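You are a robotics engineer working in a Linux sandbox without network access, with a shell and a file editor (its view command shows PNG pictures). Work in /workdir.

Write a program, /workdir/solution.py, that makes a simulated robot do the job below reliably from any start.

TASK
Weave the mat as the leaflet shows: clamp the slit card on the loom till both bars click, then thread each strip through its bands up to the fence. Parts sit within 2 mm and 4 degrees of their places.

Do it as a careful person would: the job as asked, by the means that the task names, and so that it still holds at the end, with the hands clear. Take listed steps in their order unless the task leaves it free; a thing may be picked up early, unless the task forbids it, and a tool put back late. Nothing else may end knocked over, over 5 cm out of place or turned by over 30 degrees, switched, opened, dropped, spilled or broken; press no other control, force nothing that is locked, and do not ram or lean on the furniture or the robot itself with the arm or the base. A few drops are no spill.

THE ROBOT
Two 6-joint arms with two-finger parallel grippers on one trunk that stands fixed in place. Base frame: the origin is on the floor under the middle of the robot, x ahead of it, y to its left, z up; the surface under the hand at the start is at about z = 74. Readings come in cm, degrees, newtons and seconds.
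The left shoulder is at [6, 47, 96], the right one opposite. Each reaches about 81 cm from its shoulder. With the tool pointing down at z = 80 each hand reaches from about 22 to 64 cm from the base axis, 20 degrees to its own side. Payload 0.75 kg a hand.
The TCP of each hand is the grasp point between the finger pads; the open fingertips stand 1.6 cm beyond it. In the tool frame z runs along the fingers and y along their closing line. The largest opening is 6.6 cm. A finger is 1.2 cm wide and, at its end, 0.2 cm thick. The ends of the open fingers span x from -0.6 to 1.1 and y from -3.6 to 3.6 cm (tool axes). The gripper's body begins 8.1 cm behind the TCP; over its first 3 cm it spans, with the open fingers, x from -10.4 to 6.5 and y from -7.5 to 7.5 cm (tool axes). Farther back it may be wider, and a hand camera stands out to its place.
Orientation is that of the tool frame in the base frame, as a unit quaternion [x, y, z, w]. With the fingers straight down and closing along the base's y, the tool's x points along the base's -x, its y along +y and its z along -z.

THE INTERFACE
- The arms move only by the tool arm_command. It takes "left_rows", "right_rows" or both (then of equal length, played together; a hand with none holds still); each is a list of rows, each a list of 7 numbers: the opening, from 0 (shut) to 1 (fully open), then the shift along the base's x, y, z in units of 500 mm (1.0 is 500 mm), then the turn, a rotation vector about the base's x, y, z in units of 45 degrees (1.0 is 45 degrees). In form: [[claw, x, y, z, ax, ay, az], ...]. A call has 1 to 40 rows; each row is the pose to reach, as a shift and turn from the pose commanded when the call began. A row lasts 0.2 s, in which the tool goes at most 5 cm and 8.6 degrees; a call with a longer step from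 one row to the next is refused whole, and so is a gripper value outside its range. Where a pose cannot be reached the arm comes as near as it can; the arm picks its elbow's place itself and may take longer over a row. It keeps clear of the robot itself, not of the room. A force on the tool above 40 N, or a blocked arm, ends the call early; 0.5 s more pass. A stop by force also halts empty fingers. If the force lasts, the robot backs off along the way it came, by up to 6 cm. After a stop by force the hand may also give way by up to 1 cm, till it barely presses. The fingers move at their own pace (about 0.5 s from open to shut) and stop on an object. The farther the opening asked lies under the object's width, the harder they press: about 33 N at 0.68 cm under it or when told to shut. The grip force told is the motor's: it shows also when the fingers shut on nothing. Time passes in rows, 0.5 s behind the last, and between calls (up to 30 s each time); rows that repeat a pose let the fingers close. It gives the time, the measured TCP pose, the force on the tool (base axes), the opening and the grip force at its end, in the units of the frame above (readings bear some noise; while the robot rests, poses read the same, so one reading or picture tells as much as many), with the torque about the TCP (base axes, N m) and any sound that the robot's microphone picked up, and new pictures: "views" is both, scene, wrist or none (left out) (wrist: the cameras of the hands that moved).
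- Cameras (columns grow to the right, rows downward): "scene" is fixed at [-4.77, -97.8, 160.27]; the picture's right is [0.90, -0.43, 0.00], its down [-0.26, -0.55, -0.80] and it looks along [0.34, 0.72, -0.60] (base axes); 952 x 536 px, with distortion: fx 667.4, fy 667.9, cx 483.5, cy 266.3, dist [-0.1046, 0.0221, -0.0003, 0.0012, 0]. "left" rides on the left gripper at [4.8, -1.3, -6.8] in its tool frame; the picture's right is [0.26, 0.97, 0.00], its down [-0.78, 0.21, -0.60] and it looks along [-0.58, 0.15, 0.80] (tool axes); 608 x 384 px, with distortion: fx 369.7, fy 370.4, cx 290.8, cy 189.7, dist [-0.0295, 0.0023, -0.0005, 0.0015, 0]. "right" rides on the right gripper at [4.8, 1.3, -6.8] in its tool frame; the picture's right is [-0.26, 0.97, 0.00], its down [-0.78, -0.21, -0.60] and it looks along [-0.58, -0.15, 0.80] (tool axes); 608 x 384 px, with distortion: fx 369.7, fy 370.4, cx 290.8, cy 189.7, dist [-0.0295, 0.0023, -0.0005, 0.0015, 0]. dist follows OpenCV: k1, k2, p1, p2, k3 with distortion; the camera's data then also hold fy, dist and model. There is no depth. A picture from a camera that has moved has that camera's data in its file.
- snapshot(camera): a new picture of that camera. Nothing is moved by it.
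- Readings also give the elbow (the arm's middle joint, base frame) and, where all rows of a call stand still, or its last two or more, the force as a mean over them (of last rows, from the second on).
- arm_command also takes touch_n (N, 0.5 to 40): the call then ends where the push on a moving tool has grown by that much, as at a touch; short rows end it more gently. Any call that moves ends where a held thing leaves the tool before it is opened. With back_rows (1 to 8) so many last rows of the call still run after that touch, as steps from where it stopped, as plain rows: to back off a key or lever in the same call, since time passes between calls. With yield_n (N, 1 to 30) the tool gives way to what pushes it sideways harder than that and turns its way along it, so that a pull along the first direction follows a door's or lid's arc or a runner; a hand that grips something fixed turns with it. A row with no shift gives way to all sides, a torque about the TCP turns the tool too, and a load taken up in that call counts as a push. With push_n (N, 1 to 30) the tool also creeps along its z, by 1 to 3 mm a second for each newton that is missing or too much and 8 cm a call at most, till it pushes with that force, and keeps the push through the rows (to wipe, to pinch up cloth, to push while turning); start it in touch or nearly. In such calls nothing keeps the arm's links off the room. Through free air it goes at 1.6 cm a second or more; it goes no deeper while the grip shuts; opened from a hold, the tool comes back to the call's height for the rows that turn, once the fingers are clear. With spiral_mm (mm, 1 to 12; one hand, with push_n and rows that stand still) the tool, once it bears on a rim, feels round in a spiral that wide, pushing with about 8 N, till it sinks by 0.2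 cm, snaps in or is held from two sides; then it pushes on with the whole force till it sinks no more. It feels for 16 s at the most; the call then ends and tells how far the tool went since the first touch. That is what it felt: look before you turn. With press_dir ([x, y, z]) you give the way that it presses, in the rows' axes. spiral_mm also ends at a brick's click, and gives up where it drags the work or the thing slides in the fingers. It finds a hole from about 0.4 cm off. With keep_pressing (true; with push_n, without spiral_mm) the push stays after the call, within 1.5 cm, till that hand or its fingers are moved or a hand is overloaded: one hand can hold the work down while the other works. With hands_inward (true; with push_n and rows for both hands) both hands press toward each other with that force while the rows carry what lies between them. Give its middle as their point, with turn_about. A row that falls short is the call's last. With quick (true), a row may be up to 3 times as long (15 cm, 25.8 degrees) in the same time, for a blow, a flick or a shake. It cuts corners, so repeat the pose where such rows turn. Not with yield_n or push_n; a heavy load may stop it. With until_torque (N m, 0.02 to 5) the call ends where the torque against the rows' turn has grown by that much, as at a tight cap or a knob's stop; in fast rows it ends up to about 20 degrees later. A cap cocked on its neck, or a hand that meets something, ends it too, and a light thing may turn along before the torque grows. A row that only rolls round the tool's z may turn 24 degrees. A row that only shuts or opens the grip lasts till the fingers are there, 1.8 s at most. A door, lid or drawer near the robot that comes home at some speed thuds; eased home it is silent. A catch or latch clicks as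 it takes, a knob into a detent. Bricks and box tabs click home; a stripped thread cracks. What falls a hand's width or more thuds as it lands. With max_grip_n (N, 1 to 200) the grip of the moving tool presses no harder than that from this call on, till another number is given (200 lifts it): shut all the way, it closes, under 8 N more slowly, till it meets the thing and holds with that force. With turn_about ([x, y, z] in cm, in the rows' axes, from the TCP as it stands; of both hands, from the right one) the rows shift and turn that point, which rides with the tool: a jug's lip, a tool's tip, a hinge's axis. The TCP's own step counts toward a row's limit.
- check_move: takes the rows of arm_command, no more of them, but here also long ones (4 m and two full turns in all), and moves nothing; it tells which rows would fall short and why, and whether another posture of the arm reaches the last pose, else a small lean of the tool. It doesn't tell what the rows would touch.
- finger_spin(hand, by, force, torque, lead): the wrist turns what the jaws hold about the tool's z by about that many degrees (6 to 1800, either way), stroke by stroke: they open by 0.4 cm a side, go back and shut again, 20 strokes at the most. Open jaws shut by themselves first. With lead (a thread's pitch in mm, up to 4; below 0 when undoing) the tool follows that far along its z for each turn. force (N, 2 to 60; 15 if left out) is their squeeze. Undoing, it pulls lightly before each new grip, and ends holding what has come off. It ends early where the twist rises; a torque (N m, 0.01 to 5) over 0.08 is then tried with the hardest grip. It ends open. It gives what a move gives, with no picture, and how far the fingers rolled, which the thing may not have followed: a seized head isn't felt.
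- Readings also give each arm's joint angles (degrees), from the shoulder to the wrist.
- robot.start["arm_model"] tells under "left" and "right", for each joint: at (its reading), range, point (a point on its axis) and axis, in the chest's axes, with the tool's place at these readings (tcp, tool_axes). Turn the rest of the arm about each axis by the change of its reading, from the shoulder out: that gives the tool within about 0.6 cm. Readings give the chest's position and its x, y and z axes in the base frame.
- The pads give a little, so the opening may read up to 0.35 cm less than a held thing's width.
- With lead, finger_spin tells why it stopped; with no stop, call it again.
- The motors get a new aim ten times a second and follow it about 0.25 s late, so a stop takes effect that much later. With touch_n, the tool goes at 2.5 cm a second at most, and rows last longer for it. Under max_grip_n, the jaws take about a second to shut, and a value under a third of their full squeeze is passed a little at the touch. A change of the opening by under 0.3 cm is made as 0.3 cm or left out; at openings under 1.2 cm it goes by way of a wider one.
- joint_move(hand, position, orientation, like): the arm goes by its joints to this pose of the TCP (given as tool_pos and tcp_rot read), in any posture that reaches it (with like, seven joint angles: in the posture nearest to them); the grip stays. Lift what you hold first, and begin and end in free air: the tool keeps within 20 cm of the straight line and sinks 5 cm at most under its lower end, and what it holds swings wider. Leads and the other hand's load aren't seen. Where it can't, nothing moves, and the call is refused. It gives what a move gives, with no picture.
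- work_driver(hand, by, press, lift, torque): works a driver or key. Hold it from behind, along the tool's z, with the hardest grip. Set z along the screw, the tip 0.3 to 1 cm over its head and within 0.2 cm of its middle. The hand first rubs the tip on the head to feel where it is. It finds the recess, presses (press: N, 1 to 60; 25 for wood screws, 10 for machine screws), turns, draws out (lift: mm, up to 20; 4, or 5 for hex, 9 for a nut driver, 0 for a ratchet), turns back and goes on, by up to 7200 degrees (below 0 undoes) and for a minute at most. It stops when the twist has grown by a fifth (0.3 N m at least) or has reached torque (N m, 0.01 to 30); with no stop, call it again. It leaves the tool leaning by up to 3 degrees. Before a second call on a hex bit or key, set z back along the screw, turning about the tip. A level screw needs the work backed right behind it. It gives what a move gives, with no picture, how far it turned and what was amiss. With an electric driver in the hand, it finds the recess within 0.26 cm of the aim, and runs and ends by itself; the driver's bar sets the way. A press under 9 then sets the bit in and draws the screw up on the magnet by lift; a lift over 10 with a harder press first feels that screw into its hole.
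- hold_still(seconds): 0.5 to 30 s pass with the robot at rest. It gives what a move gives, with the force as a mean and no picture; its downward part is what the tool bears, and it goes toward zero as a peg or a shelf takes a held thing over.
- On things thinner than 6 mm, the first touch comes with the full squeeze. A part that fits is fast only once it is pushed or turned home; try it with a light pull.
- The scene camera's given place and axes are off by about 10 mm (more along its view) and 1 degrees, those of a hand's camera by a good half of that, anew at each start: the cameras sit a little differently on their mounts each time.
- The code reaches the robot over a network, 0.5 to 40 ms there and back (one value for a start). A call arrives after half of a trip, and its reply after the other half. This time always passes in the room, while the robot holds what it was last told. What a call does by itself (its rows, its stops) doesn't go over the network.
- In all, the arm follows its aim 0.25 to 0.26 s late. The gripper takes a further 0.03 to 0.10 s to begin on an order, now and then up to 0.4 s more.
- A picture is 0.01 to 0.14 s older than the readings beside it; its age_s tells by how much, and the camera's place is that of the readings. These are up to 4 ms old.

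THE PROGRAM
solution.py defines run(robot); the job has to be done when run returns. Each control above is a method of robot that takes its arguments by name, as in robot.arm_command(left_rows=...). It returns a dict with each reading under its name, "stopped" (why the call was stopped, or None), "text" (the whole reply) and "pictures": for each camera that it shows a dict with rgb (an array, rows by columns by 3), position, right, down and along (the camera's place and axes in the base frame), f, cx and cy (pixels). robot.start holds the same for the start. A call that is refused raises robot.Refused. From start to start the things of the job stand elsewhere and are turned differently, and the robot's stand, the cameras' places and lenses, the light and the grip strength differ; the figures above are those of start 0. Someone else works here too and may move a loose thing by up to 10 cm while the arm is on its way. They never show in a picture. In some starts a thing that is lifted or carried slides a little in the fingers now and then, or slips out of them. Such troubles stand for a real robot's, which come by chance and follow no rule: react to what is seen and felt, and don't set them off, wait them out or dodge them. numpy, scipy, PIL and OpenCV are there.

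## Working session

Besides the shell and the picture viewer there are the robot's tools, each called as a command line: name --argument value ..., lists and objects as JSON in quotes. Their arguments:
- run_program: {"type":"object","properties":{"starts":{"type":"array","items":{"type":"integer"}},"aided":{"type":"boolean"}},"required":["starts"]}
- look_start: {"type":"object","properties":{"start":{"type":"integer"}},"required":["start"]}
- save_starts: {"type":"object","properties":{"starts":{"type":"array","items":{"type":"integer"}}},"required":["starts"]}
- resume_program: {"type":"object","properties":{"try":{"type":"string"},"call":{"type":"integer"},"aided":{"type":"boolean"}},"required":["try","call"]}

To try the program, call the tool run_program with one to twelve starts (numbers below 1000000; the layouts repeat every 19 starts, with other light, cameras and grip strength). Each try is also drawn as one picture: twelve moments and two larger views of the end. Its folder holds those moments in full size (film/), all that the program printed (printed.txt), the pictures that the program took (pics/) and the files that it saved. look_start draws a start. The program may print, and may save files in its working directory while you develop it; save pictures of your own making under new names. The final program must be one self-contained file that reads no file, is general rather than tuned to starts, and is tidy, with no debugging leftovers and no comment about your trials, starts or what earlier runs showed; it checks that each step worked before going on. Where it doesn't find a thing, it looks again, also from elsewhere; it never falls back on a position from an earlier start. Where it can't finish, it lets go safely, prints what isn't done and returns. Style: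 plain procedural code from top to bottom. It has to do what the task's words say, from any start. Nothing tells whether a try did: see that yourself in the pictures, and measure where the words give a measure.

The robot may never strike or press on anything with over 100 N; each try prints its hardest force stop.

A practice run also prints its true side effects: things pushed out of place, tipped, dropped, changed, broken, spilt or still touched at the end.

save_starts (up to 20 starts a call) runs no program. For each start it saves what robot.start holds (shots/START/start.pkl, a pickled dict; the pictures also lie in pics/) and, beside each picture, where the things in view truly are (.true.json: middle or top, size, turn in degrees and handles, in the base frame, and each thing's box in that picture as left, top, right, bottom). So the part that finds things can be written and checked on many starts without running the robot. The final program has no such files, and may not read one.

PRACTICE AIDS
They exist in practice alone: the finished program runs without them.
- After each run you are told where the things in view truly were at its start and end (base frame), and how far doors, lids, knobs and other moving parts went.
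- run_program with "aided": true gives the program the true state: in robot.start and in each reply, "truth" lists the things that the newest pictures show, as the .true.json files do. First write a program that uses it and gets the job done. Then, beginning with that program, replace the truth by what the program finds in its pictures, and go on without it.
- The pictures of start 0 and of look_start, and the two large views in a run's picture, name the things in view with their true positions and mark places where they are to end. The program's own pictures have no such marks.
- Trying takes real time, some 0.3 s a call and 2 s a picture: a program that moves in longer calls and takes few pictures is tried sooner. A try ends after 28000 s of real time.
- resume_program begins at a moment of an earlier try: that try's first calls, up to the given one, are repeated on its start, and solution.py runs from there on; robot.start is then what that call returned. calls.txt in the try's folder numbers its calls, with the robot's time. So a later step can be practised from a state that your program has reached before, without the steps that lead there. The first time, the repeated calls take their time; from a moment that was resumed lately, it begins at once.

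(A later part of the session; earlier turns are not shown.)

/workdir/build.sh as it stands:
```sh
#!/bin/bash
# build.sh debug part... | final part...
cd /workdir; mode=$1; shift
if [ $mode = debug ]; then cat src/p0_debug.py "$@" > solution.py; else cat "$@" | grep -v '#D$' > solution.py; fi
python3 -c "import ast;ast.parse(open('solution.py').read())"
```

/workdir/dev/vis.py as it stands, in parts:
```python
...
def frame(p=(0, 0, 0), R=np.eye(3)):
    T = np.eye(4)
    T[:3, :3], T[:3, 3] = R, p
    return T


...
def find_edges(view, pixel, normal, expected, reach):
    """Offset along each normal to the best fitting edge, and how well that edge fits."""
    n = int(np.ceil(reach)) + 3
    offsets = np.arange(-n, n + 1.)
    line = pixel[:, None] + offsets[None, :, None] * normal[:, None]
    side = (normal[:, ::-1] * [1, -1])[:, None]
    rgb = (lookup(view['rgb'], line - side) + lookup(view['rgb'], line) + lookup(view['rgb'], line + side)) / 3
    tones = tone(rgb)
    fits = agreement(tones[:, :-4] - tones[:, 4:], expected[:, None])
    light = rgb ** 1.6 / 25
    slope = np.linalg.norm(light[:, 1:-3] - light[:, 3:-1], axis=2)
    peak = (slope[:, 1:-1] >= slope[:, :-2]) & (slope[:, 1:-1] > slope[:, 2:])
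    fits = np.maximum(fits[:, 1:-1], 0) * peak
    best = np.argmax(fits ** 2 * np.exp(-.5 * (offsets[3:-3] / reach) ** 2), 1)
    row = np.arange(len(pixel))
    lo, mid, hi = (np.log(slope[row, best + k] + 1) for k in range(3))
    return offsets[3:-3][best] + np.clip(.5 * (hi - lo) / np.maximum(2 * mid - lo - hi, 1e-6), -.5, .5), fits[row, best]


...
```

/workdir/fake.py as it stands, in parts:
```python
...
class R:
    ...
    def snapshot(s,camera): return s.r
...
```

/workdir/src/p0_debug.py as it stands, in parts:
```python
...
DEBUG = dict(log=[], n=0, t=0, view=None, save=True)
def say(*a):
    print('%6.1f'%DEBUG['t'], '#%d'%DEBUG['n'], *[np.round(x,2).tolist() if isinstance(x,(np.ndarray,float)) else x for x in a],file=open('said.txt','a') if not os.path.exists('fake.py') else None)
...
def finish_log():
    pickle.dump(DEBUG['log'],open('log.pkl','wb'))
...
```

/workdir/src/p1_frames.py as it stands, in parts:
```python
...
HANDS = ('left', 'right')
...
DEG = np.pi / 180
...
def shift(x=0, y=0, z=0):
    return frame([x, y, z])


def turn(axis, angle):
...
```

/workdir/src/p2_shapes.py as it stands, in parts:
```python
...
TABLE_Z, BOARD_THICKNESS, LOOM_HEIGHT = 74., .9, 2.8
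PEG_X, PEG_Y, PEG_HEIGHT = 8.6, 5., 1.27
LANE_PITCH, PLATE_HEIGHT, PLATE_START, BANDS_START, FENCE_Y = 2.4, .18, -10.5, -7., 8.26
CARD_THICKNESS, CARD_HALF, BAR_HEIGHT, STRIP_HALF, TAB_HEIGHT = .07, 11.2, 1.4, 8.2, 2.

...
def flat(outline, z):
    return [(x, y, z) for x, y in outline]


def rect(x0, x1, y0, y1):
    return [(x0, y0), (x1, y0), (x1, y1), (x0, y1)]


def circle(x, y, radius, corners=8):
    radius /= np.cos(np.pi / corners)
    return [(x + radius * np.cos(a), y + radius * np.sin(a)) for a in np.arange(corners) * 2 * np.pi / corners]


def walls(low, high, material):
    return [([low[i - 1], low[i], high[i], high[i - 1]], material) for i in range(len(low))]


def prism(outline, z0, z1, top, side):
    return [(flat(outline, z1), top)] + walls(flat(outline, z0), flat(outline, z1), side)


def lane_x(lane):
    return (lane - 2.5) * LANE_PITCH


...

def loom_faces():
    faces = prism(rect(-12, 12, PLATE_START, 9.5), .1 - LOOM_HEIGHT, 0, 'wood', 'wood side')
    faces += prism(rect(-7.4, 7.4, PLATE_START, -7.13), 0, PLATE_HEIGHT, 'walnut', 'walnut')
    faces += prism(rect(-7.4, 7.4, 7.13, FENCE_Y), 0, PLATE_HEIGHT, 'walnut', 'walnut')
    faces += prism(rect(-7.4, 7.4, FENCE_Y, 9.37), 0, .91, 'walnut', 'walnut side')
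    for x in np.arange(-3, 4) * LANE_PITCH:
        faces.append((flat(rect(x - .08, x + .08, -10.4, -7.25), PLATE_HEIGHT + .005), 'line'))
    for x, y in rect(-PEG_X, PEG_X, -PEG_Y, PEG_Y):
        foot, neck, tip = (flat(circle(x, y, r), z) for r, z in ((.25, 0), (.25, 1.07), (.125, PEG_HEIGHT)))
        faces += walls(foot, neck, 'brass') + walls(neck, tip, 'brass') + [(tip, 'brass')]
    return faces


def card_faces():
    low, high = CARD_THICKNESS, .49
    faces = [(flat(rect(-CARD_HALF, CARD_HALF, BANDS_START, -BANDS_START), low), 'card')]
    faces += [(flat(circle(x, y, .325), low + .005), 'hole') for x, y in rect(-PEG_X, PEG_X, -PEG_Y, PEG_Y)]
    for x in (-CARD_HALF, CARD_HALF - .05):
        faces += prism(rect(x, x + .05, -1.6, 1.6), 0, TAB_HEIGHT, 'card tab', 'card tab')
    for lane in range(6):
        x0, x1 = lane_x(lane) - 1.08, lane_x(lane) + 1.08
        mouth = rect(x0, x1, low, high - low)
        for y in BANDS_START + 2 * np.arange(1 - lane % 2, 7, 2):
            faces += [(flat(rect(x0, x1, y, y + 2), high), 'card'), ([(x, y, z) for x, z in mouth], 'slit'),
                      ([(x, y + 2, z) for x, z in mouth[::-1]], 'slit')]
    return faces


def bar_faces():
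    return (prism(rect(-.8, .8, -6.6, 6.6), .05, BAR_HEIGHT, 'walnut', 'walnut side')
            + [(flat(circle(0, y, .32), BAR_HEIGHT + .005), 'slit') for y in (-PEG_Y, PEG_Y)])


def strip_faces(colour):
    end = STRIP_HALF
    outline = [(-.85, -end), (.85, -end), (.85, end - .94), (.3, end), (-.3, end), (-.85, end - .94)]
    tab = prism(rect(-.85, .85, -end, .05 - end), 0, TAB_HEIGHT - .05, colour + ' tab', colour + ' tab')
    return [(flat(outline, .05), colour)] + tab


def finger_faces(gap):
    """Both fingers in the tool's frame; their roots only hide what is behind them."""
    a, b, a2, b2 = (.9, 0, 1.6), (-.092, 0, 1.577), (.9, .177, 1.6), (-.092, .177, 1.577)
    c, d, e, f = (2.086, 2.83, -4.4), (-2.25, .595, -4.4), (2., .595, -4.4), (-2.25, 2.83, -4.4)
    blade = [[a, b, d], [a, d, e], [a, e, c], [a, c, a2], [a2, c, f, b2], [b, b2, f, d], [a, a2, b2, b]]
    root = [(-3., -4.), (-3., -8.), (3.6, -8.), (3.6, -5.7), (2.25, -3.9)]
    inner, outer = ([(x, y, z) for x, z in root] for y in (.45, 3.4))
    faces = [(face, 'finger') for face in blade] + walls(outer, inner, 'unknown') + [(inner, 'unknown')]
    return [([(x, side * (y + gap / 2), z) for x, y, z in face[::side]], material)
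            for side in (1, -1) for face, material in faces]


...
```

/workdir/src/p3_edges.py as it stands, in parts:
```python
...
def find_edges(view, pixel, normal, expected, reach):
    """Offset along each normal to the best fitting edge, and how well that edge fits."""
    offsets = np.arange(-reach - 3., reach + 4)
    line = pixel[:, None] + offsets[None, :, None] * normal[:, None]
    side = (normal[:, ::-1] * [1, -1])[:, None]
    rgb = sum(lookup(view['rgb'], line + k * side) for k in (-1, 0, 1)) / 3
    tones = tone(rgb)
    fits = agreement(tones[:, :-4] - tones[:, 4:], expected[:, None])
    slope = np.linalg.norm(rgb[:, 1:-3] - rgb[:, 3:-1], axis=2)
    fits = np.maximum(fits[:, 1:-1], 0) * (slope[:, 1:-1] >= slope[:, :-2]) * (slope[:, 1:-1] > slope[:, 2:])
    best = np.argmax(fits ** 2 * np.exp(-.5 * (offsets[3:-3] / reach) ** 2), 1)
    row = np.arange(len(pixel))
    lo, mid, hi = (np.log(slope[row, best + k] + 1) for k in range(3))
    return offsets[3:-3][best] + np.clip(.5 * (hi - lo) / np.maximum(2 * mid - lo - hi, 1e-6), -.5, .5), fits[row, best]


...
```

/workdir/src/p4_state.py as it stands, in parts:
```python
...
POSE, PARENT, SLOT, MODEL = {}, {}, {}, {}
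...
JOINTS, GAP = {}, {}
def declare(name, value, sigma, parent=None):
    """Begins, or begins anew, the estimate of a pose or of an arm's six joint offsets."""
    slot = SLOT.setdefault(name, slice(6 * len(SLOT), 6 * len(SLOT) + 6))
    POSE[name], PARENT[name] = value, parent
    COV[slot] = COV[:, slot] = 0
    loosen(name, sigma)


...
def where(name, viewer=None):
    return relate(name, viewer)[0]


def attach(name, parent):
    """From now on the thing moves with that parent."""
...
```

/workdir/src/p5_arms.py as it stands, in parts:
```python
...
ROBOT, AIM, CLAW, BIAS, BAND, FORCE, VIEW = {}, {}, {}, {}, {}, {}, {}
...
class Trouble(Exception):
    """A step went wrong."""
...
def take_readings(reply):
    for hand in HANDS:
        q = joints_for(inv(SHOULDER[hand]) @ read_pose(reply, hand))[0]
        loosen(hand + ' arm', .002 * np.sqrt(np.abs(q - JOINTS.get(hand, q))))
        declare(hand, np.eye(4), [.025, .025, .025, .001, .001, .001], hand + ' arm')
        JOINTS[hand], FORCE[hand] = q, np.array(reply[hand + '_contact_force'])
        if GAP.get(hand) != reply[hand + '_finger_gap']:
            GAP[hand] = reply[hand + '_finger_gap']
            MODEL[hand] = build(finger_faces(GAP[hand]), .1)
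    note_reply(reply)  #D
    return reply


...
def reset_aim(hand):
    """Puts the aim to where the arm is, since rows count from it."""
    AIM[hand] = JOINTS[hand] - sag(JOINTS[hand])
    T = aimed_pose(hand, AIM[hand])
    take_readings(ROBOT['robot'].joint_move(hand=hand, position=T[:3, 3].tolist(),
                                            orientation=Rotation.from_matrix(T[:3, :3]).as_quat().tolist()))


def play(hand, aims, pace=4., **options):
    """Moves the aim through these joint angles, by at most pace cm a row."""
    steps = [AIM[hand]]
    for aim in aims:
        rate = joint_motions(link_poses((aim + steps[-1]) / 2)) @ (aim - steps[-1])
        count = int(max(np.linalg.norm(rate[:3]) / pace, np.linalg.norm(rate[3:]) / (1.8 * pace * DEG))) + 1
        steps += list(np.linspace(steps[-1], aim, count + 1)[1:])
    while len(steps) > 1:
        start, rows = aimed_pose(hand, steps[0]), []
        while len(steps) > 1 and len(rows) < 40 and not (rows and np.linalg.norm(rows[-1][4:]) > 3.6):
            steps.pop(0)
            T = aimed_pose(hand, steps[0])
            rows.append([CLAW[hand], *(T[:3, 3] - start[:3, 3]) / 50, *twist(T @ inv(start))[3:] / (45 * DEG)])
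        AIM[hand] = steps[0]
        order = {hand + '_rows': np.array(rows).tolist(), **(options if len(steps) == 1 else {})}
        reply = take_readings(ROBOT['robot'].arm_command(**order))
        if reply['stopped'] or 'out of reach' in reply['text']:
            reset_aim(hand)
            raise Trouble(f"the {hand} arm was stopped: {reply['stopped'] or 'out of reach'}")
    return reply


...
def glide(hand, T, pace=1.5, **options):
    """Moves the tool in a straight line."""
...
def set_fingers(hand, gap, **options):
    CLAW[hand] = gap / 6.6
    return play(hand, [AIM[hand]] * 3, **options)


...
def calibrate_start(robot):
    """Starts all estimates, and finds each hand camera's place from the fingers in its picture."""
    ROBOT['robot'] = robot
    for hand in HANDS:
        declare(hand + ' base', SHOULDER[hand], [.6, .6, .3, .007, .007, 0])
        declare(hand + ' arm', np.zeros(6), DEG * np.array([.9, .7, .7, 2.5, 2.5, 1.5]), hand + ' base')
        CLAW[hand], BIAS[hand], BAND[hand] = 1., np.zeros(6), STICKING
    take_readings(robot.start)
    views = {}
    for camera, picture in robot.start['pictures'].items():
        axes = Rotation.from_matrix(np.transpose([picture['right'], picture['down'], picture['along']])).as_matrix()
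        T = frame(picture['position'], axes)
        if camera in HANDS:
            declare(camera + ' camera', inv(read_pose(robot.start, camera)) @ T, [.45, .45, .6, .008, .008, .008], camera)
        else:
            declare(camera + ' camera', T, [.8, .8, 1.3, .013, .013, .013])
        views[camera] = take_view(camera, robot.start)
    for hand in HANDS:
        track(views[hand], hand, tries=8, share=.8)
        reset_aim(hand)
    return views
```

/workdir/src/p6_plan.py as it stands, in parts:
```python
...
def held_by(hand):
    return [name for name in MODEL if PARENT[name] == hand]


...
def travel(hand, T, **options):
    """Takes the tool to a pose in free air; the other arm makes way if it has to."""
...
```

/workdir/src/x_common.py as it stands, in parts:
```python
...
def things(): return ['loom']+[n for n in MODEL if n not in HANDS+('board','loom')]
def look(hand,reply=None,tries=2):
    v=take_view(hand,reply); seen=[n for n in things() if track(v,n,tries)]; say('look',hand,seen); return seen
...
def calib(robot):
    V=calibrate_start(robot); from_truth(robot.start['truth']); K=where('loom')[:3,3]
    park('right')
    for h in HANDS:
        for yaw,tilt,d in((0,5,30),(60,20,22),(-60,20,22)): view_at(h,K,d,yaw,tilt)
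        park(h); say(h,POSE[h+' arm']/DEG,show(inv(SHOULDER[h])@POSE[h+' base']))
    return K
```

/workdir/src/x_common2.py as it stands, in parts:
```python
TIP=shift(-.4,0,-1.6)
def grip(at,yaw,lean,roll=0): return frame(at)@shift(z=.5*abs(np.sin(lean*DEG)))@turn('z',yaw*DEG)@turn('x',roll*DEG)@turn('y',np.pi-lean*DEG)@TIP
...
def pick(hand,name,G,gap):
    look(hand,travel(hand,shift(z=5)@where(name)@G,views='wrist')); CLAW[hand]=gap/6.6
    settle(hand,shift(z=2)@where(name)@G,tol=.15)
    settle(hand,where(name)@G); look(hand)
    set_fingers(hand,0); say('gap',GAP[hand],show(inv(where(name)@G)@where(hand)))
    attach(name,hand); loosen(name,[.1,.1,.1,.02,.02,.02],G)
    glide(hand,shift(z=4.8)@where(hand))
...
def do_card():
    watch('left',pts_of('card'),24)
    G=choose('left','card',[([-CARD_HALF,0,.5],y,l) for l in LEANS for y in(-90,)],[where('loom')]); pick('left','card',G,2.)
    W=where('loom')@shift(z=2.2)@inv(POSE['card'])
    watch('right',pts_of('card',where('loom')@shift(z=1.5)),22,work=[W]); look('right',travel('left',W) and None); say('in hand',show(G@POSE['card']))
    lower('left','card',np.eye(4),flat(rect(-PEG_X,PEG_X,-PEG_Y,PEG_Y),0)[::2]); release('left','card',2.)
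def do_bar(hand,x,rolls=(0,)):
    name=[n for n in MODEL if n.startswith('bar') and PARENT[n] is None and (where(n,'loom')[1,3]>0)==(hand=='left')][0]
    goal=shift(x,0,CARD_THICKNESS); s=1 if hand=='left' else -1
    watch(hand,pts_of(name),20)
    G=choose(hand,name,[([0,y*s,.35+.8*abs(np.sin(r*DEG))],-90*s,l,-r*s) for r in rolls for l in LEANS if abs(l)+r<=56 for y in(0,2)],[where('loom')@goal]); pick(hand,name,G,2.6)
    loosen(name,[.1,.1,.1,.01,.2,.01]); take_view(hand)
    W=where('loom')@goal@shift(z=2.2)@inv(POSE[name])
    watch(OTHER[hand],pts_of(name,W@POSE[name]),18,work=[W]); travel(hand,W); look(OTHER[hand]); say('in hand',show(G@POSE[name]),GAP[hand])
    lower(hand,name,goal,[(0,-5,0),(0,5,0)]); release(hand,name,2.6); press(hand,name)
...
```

View /workdir/start0/pics/000_left.png

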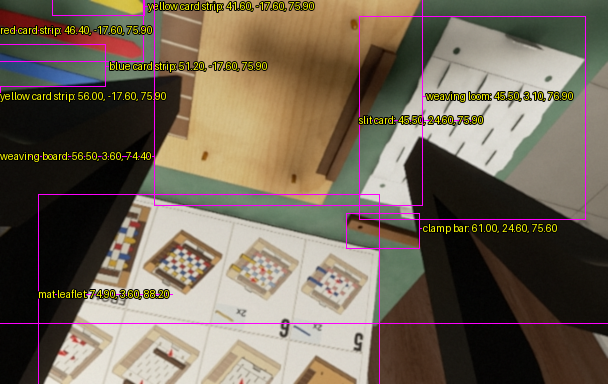

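View /workdir/start0/pics/000_scene.png

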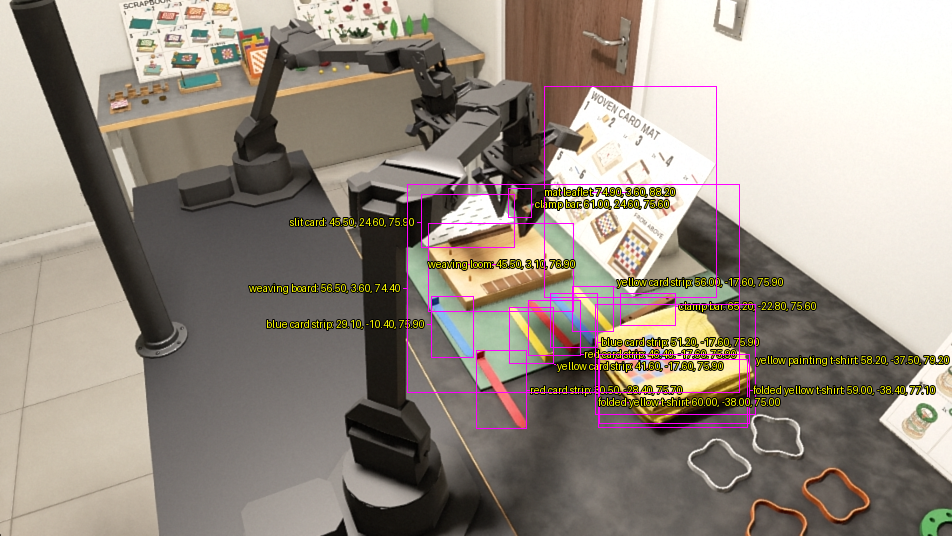

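```bash
cd /workdir && python3 - <<'EOF'
import re
p='src/p2_shapes.py'; s=open(p).read()
s=s.replace('''PEG_X, PEG_Y, PEG_HEIGHT = 8.6, 5., 1.27
LANE_PITCH, PLATE_HEIGHT, PLATE_START, BANDS_START, FENCE_Y = 2.4, .18, -10.5, -7., 8.26
CARD_THICKNESS, CARD_HALF, BAR_HEIGHT, STRIP_HALF, TAB_HEIGHT = .07, 11.2, 1.4, 8.2, 2.''','''PEG_X, PEG_Y, PEG_HEIGHT = 8.6, 5., 1.3
LANE_PITCH, PLATE_HEIGHT, PLATE_START, BANDS_START, FENCE_Y = 2.4, .21, -10.5, -7., 8.25
STOCK, CARD_HALF, BAR_HEIGHT, STRIP_HALF, TAB_HEIGHT = .15, 11.2, 1.4, 8.2, 2.04''')
a=s.index('def loom_faces'); b=s.index('def finger_faces')
s=s[:a]+'''def loom_faces():
    outline = rect(-11.98, 11.98, -10.54, 9.48)
    faces = prism(outline, -2.4, 0, 'wood', 'wood side') + walls(flat(outline, -3), flat(outline, -2.4), 'unknown')
    faces += prism(rect(-7.4, 7.4, PLATE_START, -7.14), 0, PLATE_HEIGHT, 'walnut', 'walnut')
    faces += prism(rect(-7.4, 7.4, 7.14, FENCE_Y), 0, PLATE_HEIGHT, 'walnut', 'walnut')
    faces += prism(rect(-7.4, 7.4, FENCE_Y, 9.36), 0, .93, 'walnut', 'walnut side')
    for x in np.arange(-3, 4) * LANE_PITCH:
        faces.append((flat(rect(x - .088, x + .088, -10.4, -7.22), PLATE_HEIGHT + .005), 'line'))
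    for x, y in rect(-PEG_X, PEG_X, -PEG_Y, PEG_Y):
        foot, neck, tip = (flat(circle(x, y, r), z) for r, z in ((.255, 0), (.255, 1.09), (.127, PEG_HEIGHT)))
        faces += walls(foot, neck, 'brass') + walls(neck, tip, 'brass') + [(tip, 'brass')]
    return faces


def card_faces():
    faces = [(flat(rect(-CARD_HALF, CARD_HALF, BANDS_START, -BANDS_START), STOCK), 'card')]
    faces += [(flat(circle(x, y, .335), STOCK + .005), 'hole') for x, y in rect(-PEG_X, PEG_X, -PEG_Y, PEG_Y)]
    for x in (-CARD_HALF, CARD_HALF - STOCK):
        faces += prism(rect(x, x + STOCK, -1.6, 1.6), 0, TAB_HEIGHT, 'card tab', 'card tab')
    arch, mouth = [(-1.48, STOCK), (-.92, .6), (.92, .6), (1.48, STOCK)], [(-1.6, STOCK), (1.6, STOCK), (.94, .56), (-.94, .56)]
    for lane in range(6):
        x = lane_x(lane)
        for y in BANDS_START + 2 * np.arange(1 - lane % 2, 7, 2):
            faces += walls([(x + u, y, z) for u, z in arch], [(x + u, y + 2, z) for u, z in arch], 'card')[1:]
            faces += [([(x + u, y, z) for u, z in mouth], 'slit'), ([(x + u, y + 2, z) for u, z in mouth[::-1]], 'slit')]
    return faces


def bar_faces():
    return (prism(rect(-.8, .8, -6.6, 6.6), 0, BAR_HEIGHT, 'walnut', 'walnut side')
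            + [(flat(circle(0, y, .33), BAR_HEIGHT + .005), 'slit') for y in (-PEG_Y, PEG_Y)])


def strip_faces(colour):
    end, side = STRIP_HALF, .84
    outline = [(-side, -end), (side, -end), (side, end - .89), (.3, end), (-.3, end), (-side, end - .89)]
    tab = prism(rect(-side, side, -end, STOCK - end), 0, TAB_HEIGHT, colour + ' tab', colour + ' tab')
    return prism(outline, .06, .18, colour, colour) + tab


'''+s[b:]
s=s.replace("return [([(x, side * (y + gap / 2), z) for x, y, z in face[::side]], material)","return [([(x - .06, side * (y + gap / 2), z) for x, y, z in face[::side]], material)")
open(p,'w').write(s)
p='src/p3_edges.py'; s=open(p).read()
s=s.replace("    slope = np.linalg.norm(rgb[:, 1:-3] - rgb[:, 3:-1], axis=2)\n","    light = rgb ** 1.6 / 25\n    slope = np.linalg.norm(light[:, 1:-3] - light[:, 3:-1], axis=2)\n")
open(p,'w').write(s)
p='src/p5_arms.py'; s=open(p).read()
s=s.replace(".002 * np.sqrt(np.abs(q",".001 * np.sqrt(np.abs(q").replace("[.9, .7, .7, 2.5, 2.5, 1.5]","[.9, .5, .5, 2.5, 2.5, 2.3]")
open(p,'w').write(s)
EOF
sed -i 's/CARD_THICKNESS/STOCK/g' src/x_common2.py; sed -i 's/TIP=shift(-.4,0,-1.6)/TIP=shift(-.35,0,-1.6)/' src/x_common2.py; tail -30 runs/006_start7/printed.txt | cut -c1-260; tail -12 runs/006_start7/calls.txt | cut -c1-300
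```

```text
  70.6 #38 card [-0.04, -0.01, 0.1, 0.39, -0.04, -0.13]
  76.7 #39 look right ['bar 2']
  76.7 #39 grip bar 2 ([0, -2, np.float64(0.35)], 90, 15, 0)
  82.8 #40 look right ['loom', 'card', 'yellow 1', 'bar 1']
  84.6 #41 settle right 1 [0.07, 0.06, -0.03]
  85.8 #42 settle right 1 [-0.06, 0.03, -0.05]
  85.8 #43 look right []
  87.3 #44 gap 1.48 [-0.03, 0.08, 0.1, -0.14, -0.1, -0.09]
  89.5 #45 TEXT stopped in row 6 (right hand): the held thing left the tool; the commanded pose is now the measured one
Traceback (most recent call last):
  File "solution.py", line 918, in run
    do_card(); do_bar('right',-PEG_X); do_bar('left',PEG_X); do_strip('red 2',0); do_strip('red 1',3)
               ~~~~~~^^^^^^^^^^^^^^^^
  File "solution.py", line 896, in do_bar
    G=choose(hand,name,[([0,y*s,.35+.8*abs(np.sin(r*DEG))],-90*s,l,-r*s) for r in rolls for l in LEANS if abs(l)+r<=56 for y in(0,2)],[where('loom')@goal]); pick(hand,name,G,2.6)
                                                                                                                                                             ~~~~^^^^^^^^^^^^^^^^^
  File "solution.py", line 860, in pick
    glide(hand,shift(z=4.8)@where(hand))
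    ~~~~~^^^^^^^^^^^^^^^^^^^^^^^^^^^^^^^
  File "solution.py", line 608, in glide
    return follow(hand, goals, max(pace, 1.5), **options)
  File "solution.py", line 578, in follow
    reply = play(hand, aims + aims[-1:], pace, **options)
  File "solution.py", line 568, in play
    raise Trouble(f"the {hand} arm was stopped: {reply['stopped'] or 'out of reach'}")
<run_path>.Trouble: the right arm was stopped: stopped in row 6 (right hand): the held thing left the tool; the commanded pose is now the measured one
35 67.5 s arm_command
36 69.2 s arm_command
37 70.6 s arm_command
38 70.7 s snapshot
39 76.7 s arm_command
40 82.8 s arm_command
41 84.6 s arm_command
42 85.8 s arm_command
43 85.8 s snapshot
44 87.3 s arm_command
45 89.5 s arm_command
46 90.3 s joint_move
```

```bash
cd /workdir && python3 - <<'EOF'
p='src/p5_arms.py'; s=open(p).read()
s=s.replace('''        if reply['stopped'] or 'out of reach' in reply['text']:
            reset_aim(hand)
            raise''','''        if reply['stopped'] or 'out of reach' in reply['text']:
            AIM[hand] = JOINTS[hand]
            raise''')
open(p,'w').write(s)
EOF
cat > src/x5.py <<'EOF'
def refresh(name):
    kind=name.split()[0]; full={'card':'slit card','bar':'clamp bar'}.get(kind,kind+' card strip'); c=[]
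    for cam in('scene',)+HANDS:
        r=ROBOT['robot'].snapshot(camera=cam); DEBUG['n']+=1; c+=[t for t in r['truth'] if t['name']==full]
    t=min(c,key=lambda t:np.linalg.norm(t['centre'][:2]-where(name)[:2,3]))
    T=frame(t['centre'][:2]+[t['foot_top_z'][0]])@turn('z',(t['yaw']+90)*DEG)
    if kind=='bar' and T[0,0]<0: T=T@turn('z',np.pi)
    say('refresh',name,t); declare(name,T,[.3,.3,.1,.01,.01,.02])
def attempt(name,f,*a):
    for i in range(3):
        try: refresh(name); return f(name,*a)
        except Trouble as e:
            say('TROUBLE',e)
            for h in HANDS:
                for n in held_by(h): attach(n,None)
                set_fingers(h,6.6)
                if where(h)[2,3]<85: glide(h,shift(z=4)@where(h))
def run(robot):
    try:
        K=calib(robot)
        attempt('card',lambda n:do_card())
        bars=sorted(['bar 1','bar 2'],key=lambda n:where(n)[1,3])
        attempt(bars[0],do_bar,'right',-PEG_X); attempt(bars[1],do_bar,'left',PEG_X)
        good=[n for n in things() if n.split()[0] in('red','blue','yellow') and where(n)[0,0]>.9 and where(n)[2,3]>74.7]
        for n,lane in zip(good,(0,3,1)): attempt(n,do_strip,lane)
    finally: finish_log()
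EOF
python3 - <<'EOF'
p='/workdir/src/x_common2.py'; s=open(p).read()
s=s.replace('''def do_bar(hand,x,rolls=(0,)):
    name=[n for n in MODEL if n.startswith('bar') and PARENT[n] is None and (where(n,'loom')[1,3]>0)==(hand=='left')][0]
''','''def do_bar(name,hand,x,rolls=(0,5,10,15,20,25,30)):
''')
s=s.replace('''    look(hand,travel(hand,shift(z=5)@where(name)@G,views='wrist')); CLAW''','''    if name not in look(hand,travel(hand,shift(z=5)@where(name)@G,views='wrist')):
        T=where(name); refresh(name)
        if np.linalg.norm((where(name)-T)[:3,3])>1: raise Trouble('moved')
        declare(name,T,[.05,.05,.05,.01,.01,.01])
    CLAW''')
open(p,'w').write(s)
EOF
./build.sh debug src/p[1-6]*.py src/x_common.py src/x_common2.py src/x5.py; export OPENBLAS_NUM_THREADS=1; python3 fake.py 7 blind | tail -5 | cut -c1-200;  for s in 8 2 18 1; do python3 fake.py $s blind | grep -E "grip|TROUBLE|lean" | cut -c1-200; done
```

```text
 344.1 #275 6.5 [0.06, 6.63, 0.41, 0.06, -9.77, 0.33] [0.4, -0.7, 0.3]
 345.2 #276 7.5 [0.06, 7.64, 0.45, 0.06, -8.76, 0.36] [0.4, -0.7, 0.3]
 346.3 #277 8.25 [0.06, 8.39, 0.47, 0.06, -8.01, 0.38] [0.4, -0.7, 0.3]
 350.0 #280 look left ['loom', 'card', 'red 1', 'blue 1', 'yellow 1', 'red 2', 'blue 2', 'yellow 2', 'bar 1', 'bar 2']
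 350.0 #280 yellow 1 [-3.54, 0.24, 0.63, 0.33, -0.27, -0.01]
  36.0 #15 grip card ([-11.2, 0, 0.5], -90, 0)
  75.0 #48 TROUBLE no grip
  79.7 #54 TROUBLE no grip
  83.2 #60 TROUBLE no grip
  88.5 #66 TROUBLE no grip
  92.0 #72 TROUBLE no grip
  95.7 #78 TROUBLE no grip
 102.6 #84 grip red 1 ([0, -8.2, 0.5], 0, 0)
 154.0 #129 grip yellow 1 ([0, -8.2, 0.5], 180, -15)
 208.2 #174 grip red 2 ([0, -8.2, 0.5], 180, 0)
  34.8 #15 grip card ([-11.2, 0, 0.5], -90, 10)
  74.8 #48 TROUBLE no grip
  79.5 #54 TROUBLE no grip
  83.0 #60 TROUBLE no grip
  88.5 #66 TROUBLE no grip
  92.4 #72 TROUBLE no grip
  96.5 #78 TROUBLE no grip
 103.4 #84 grip red 1 ([0, -8.2, 0.5], 0, 0)
 145.0 #119 grip blue 1 ([0, -8.2, 0.5], 180, -15)
 202.0 #166 grip yellow 1 ([0, -8.2, 0.5], 180, -10)
  35.6 #15 grip card ([-11.2, 0, 0.5], -90, 0)
  77.6 #48 grip bar 2 ([0, 0, np.float64(0.35)], 90, 0, 0)
 119.0 #78 press lean 0
 145.5 #104 grip bar 1 ([0, 2, np.float64(0.35)], -90, 30, 0)
 178.1 #128 press lean 27
 206.7 #155 grip red 1 ([0, -8.2, 0.5], 0, 0)
 261.0 #205 grip blue 1 ([0, -8.2, 0.5], 0, 0)
 313.7 #255 grip yellow 1 ([0, -8.2, 0.5], 0, 0)
  34.4 #15 grip card ([-11.2, 0, 0.5], -90, 0)
  73.8 #48 grip bar 2 ([0, -2, np.float64(0.35)], 90, 5, 0)
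 111.4 #74 press lean 0
 139.3 #100 grip bar 1 ([0, 2, np.float64(0.35)], -90, 35, 0)
 174.6 #127 press lean 27
 204.4 #154 grip red 1 ([0, -8.2, 0.5], 0, 0)
 261.1 #204 grip yellow 1 ([0, -8.2, 0.5], 0, 0)
 309.4 #244 grip red 2 ([0, -8.2, 0.5], 0, 0)
```

run_program --starts '[7,1,18]' --aided true

```text
start 7: the program ran to its end; ended at 400 s after 325 calls; force stops 1, the hardest at 40 N; side effects: none; picture: runs/008_start7/film.png
truly, at the start (base frame, cm): slit card middle [45.5, 24.6, 75.9], turned -88.0 degrees; red card strip middle [46.4, -17.6, 75.9], turned -88.0 degrees; blue card strip middle [32.0, -17.6, 75.9], turned -90.0 degrees; yellow card strip middle [56.0, -17.6, 75.9], turned -92.0 degrees; red card strip middle [36.8, -17.6, 75.9], turned -88.0 degrees; blue card strip middle [28.3, -11.6, 75.9], turned -87.0 degrees; yellow card strip middle [41.6, -17.6, 75.9], turned -92.0 degrees; clamp bar middle [61.0, 24.6, 75.6], turned -93.0 degrees; clamp bar middle [61.0, -17.4, 75.6], turned -87.0 degrees; weaving loom middle [45.5, 3.1, 76.9], turned -90.0 degrees; yellow painting t-shirt middle [58.2, -37.5, 79.2], its own corners (two of the hem, then the upper outer ends) [[69.2, -35.0, 79.5], [68.9, -42.5, 78.9], [61.0, -44.2, 79.1], [61.2, -31.2, 79.2]], the middle of its top edge [69.3, -37.3, 79.1], 28% lying open; folded yellow t-shirt middle [59.0, -38.4, 77.1], turned -89.0 degrees; folded yellow t-shirt middle [60.0, -38.0, 75.0], turned -91.0 degrees; weaving board middle [56.5, 3.6, 74.4], turned -90.0 degrees; white wavy ring middle [54.0, -56.8, 74.5], turned -38.0 degrees
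truly, at the end (base frame, cm): slit card middle [45.6, 3.7, 78.7], turned -90.0 degrees; red card strip middle [39.7, 3.7, 78.8], turned -90.0 degrees; blue card strip middle [46.9, 3.7, 78.8], turned -90.0 degrees; yellow card strip middle [42.1, 3.7, 78.8], turned -90.0 degrees; red card strip middle [36.8, -17.6, 75.9], turned -88.0 degrees; blue card strip middle [28.3, -11.6, 75.9], turned -87.0 degrees; yellow card strip middle [41.6, -17.6, 75.9], turned -92.0 degrees; clamp bar middle [54.2, 3.6, 78.6], turned -90.0 degrees; clamp bar middle [37.0, 3.6, 78.6], turned -90.0 degrees; weaving loom middle [45.6, 3.1, 76.9], turned -90.0 degrees; weaving board middle [56.5, 3.6, 74.4], turned -90.0 degrees; mat leaflet middle [74.9, 3.6, 88.2], turned -90.0 degrees; yellow painting t-shirt middle [58.2, -37.5, 79.2], its own corners (two of the hem, then the upper outer ends) [[69.2, -35.0, 79.5], [68.9, -42.5, 78.9], [61.0, -44.2, 79.1], [61.2, -31.2, 79.2]], the middle of its top edge [69.3, -37.3, 79.1], 28% lying open; folded yellow t-shirt middle [59.0, -38.4, 77.1], turned -89.0 degrees; folded yellow t-shirt middle [60.0, -38.0, 75.0], turned -91.0 degrees

start 1: the program ran to its end; ended at 472 s after 383 calls; force stops 1, the hardest at 40 N; side effects: none; picture: runs/008_start1/film.png
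truly, at the start (base frame, cm): slit card middle [45.5, 19.6, 75.9], turned -88.0 degrees; red card strip middle [46.4, -22.6, 75.9], turned -88.0 degrees; blue card strip middle [29.0, -10.7, 75.9], turned 91.0 degrees; yellow card strip middle [56.0, -22.6, 75.9], turned -92.0 degrees; red card strip middle [36.8, -22.6, 75.9], turned -88.0 degrees; blue card strip middle [51.2, -22.6, 75.9], turned -90.0 degrees; yellow card strip middle [41.6, -22.6, 75.9], turned -92.0 degrees; clamp bar middle [61.0, 19.6, 75.6], turned -93.0 degrees; clamp bar middle [61.0, -22.4, 75.6], turned -87.0 degrees; weaving loom middle [45.5, -1.9, 76.9], turned -90.0 degrees; weaving board middle [56.5, -1.4, 74.4], turned -90.0 degrees; mat leaflet middle [74.9, -1.4, 88.2], turned -90.0 degrees
truly, at the end (base frame, cm): slit card middle [45.6, -1.7, 78.7], turned -92.0 degrees; red card strip middle [39.5, -1.5, 78.8], turned -93.0 degrees; blue card strip middle [29.0, -10.7, 75.9], turned 91.0 degrees; yellow card strip middle [46.7, -1.8, 78.8], turned -92.0 degrees; red card strip middle [41.9, -1.6, 78.8], turned -92.0 degrees; blue card strip middle [51.2, -22.6, 75.9], turned -90.0 degrees; yellow card strip middle [41.6, -22.6, 75.9], turned -92.0 degrees; clamp bar middle [54.1, -2.0, 78.6], turned -92.0 degrees; clamp bar middle [36.9, -1.5, 78.6], turned -92.0 degrees; weaving loom middle [45.5, -2.2, 76.9], turned -92.0 degrees; weaving board middle [56.5, -1.4, 74.4], turned -90.0 degrees; mat leaflet middle [74.9, -1.4, 88.2], turned -90.0 degrees; yellow painting t-shirt middle [58.2, -42.5, 79.2], its own corners (two of the hem, then the upper outer ends) [[69.2, -40.0, 79.5], [68.9, -47.5, 78.9], [61.0, -49.2, 79.1], [61.3, -36.2, 79.2]], the middle of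 its top edge [69.3, -42.2, 79.1], 28% lying open; folded yellow t-shirt middle [59.0, -43.4, 77.1], turned -89.0 degrees; folded yellow t-shirt middle [60.0, -43.0, 75.0], turned -91.0 degrees

start 18: the program ran to its end; ended at 408 s after 330 calls; force stops 0; side effects: none; picture: runs/008_start18/film.png
truly, at the start (base frame, cm): slit card middle [40.5, 14.6, 75.9], turned -88.0 degrees; red card strip middle [41.4, -27.6, 75.9], turned -88.0 degrees; blue card strip middle [27.0, -27.6, 75.9], turned -90.0 degrees; yellow card strip middle [51.0, -27.6, 75.9], turned -92.0 degrees; red card strip middle [31.8, -27.6, 75.9], turned -88.0 degrees; blue card strip middle [46.2, -27.6, 75.9], turned -90.0 degrees; yellow card strip middle [36.6, -27.6, 75.9], turned -92.0 degrees; clamp bar middle [56.0, 14.6, 75.6], turned -93.0 degrees; clamp bar middle [56.0, -27.4, 75.6], turned -87.0 degrees; weaving loom middle [40.5, -6.9, 76.9], turned -90.0 degrees; weaving board middle [51.5, -6.4, 74.4], turned -90.0 degrees; yellow painting t-shirt middle [53.2, -47.5, 79.2], its own corners (two of the hem, then the upper outer ends) [[64.2, -45.0, 79.5], [63.9, -52.5, 78.9], [56.0, -54.2, 79.1], [56.2, -41.2, 79.2]], the middle of its top edge [64.3, -47.3, 79.1], 28% lying open; folded yellow t-shirt middle [54.0, -48.4, 77.1], turned -89.0 degrees; folded yellow t-shirt middle [55.0, -48.0, 75.0], turned -91.0 degrees; mat leaflet middle [69.9, -6.4, 88.2], turned -90.0 degrees
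truly, at the end (base frame, cm): slit card middle [40.5, -3.8, 78.7], turned -116.0 degrees; red card strip middle [35.5, -1.3, 79.3], turned -104.0 degrees; blue card strip middle [41.8, -4.2, 79.3], turned -103.0 degrees; yellow card strip middle [36.3, -6.8, 75.9], turned -90.0 degrees; red card strip middle [31.8, -27.5, 75.9], turned -88.0 degrees; blue card strip middle [46.2, -27.5, 75.9], turned -90.0 degrees; yellow card strip middle [36.6, -27.5, 75.9], turned -92.0 degrees; clamp bar middle [49.0, -3.5, 79.0], turned -102.0 degrees; clamp bar middle [32.7, 0.0, 78.6], turned -116.0 degrees; weaving loom middle [40.2, -4.2, 76.9], turned -116.0 degrees; weaving board middle [51.5, -6.3, 74.4], turned -90.0 degrees; mat leaflet middle [69.9, -6.3, 88.2], turned -90.0 degrees; yellow painting t-shirt middle [53.2, -47.5, 79.2], its own corners (two of the hem, then the upper outer ends) [[64.2, -45.0, 79.5], [63.9, -52.5, 78.9], [56.0, -54.2, 79.1], [56.2, -41.2, 79.2]], the middle of its top edge [64.3, -47.3, 79.1], 28% lying open; folded yellow t-shirt middle [54.0, -48.4, 77.1], turned -89.0 degrees; folded yellow t-shirt middle [55.0, -48.0, 75.0], turned -91.0 degrees
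```

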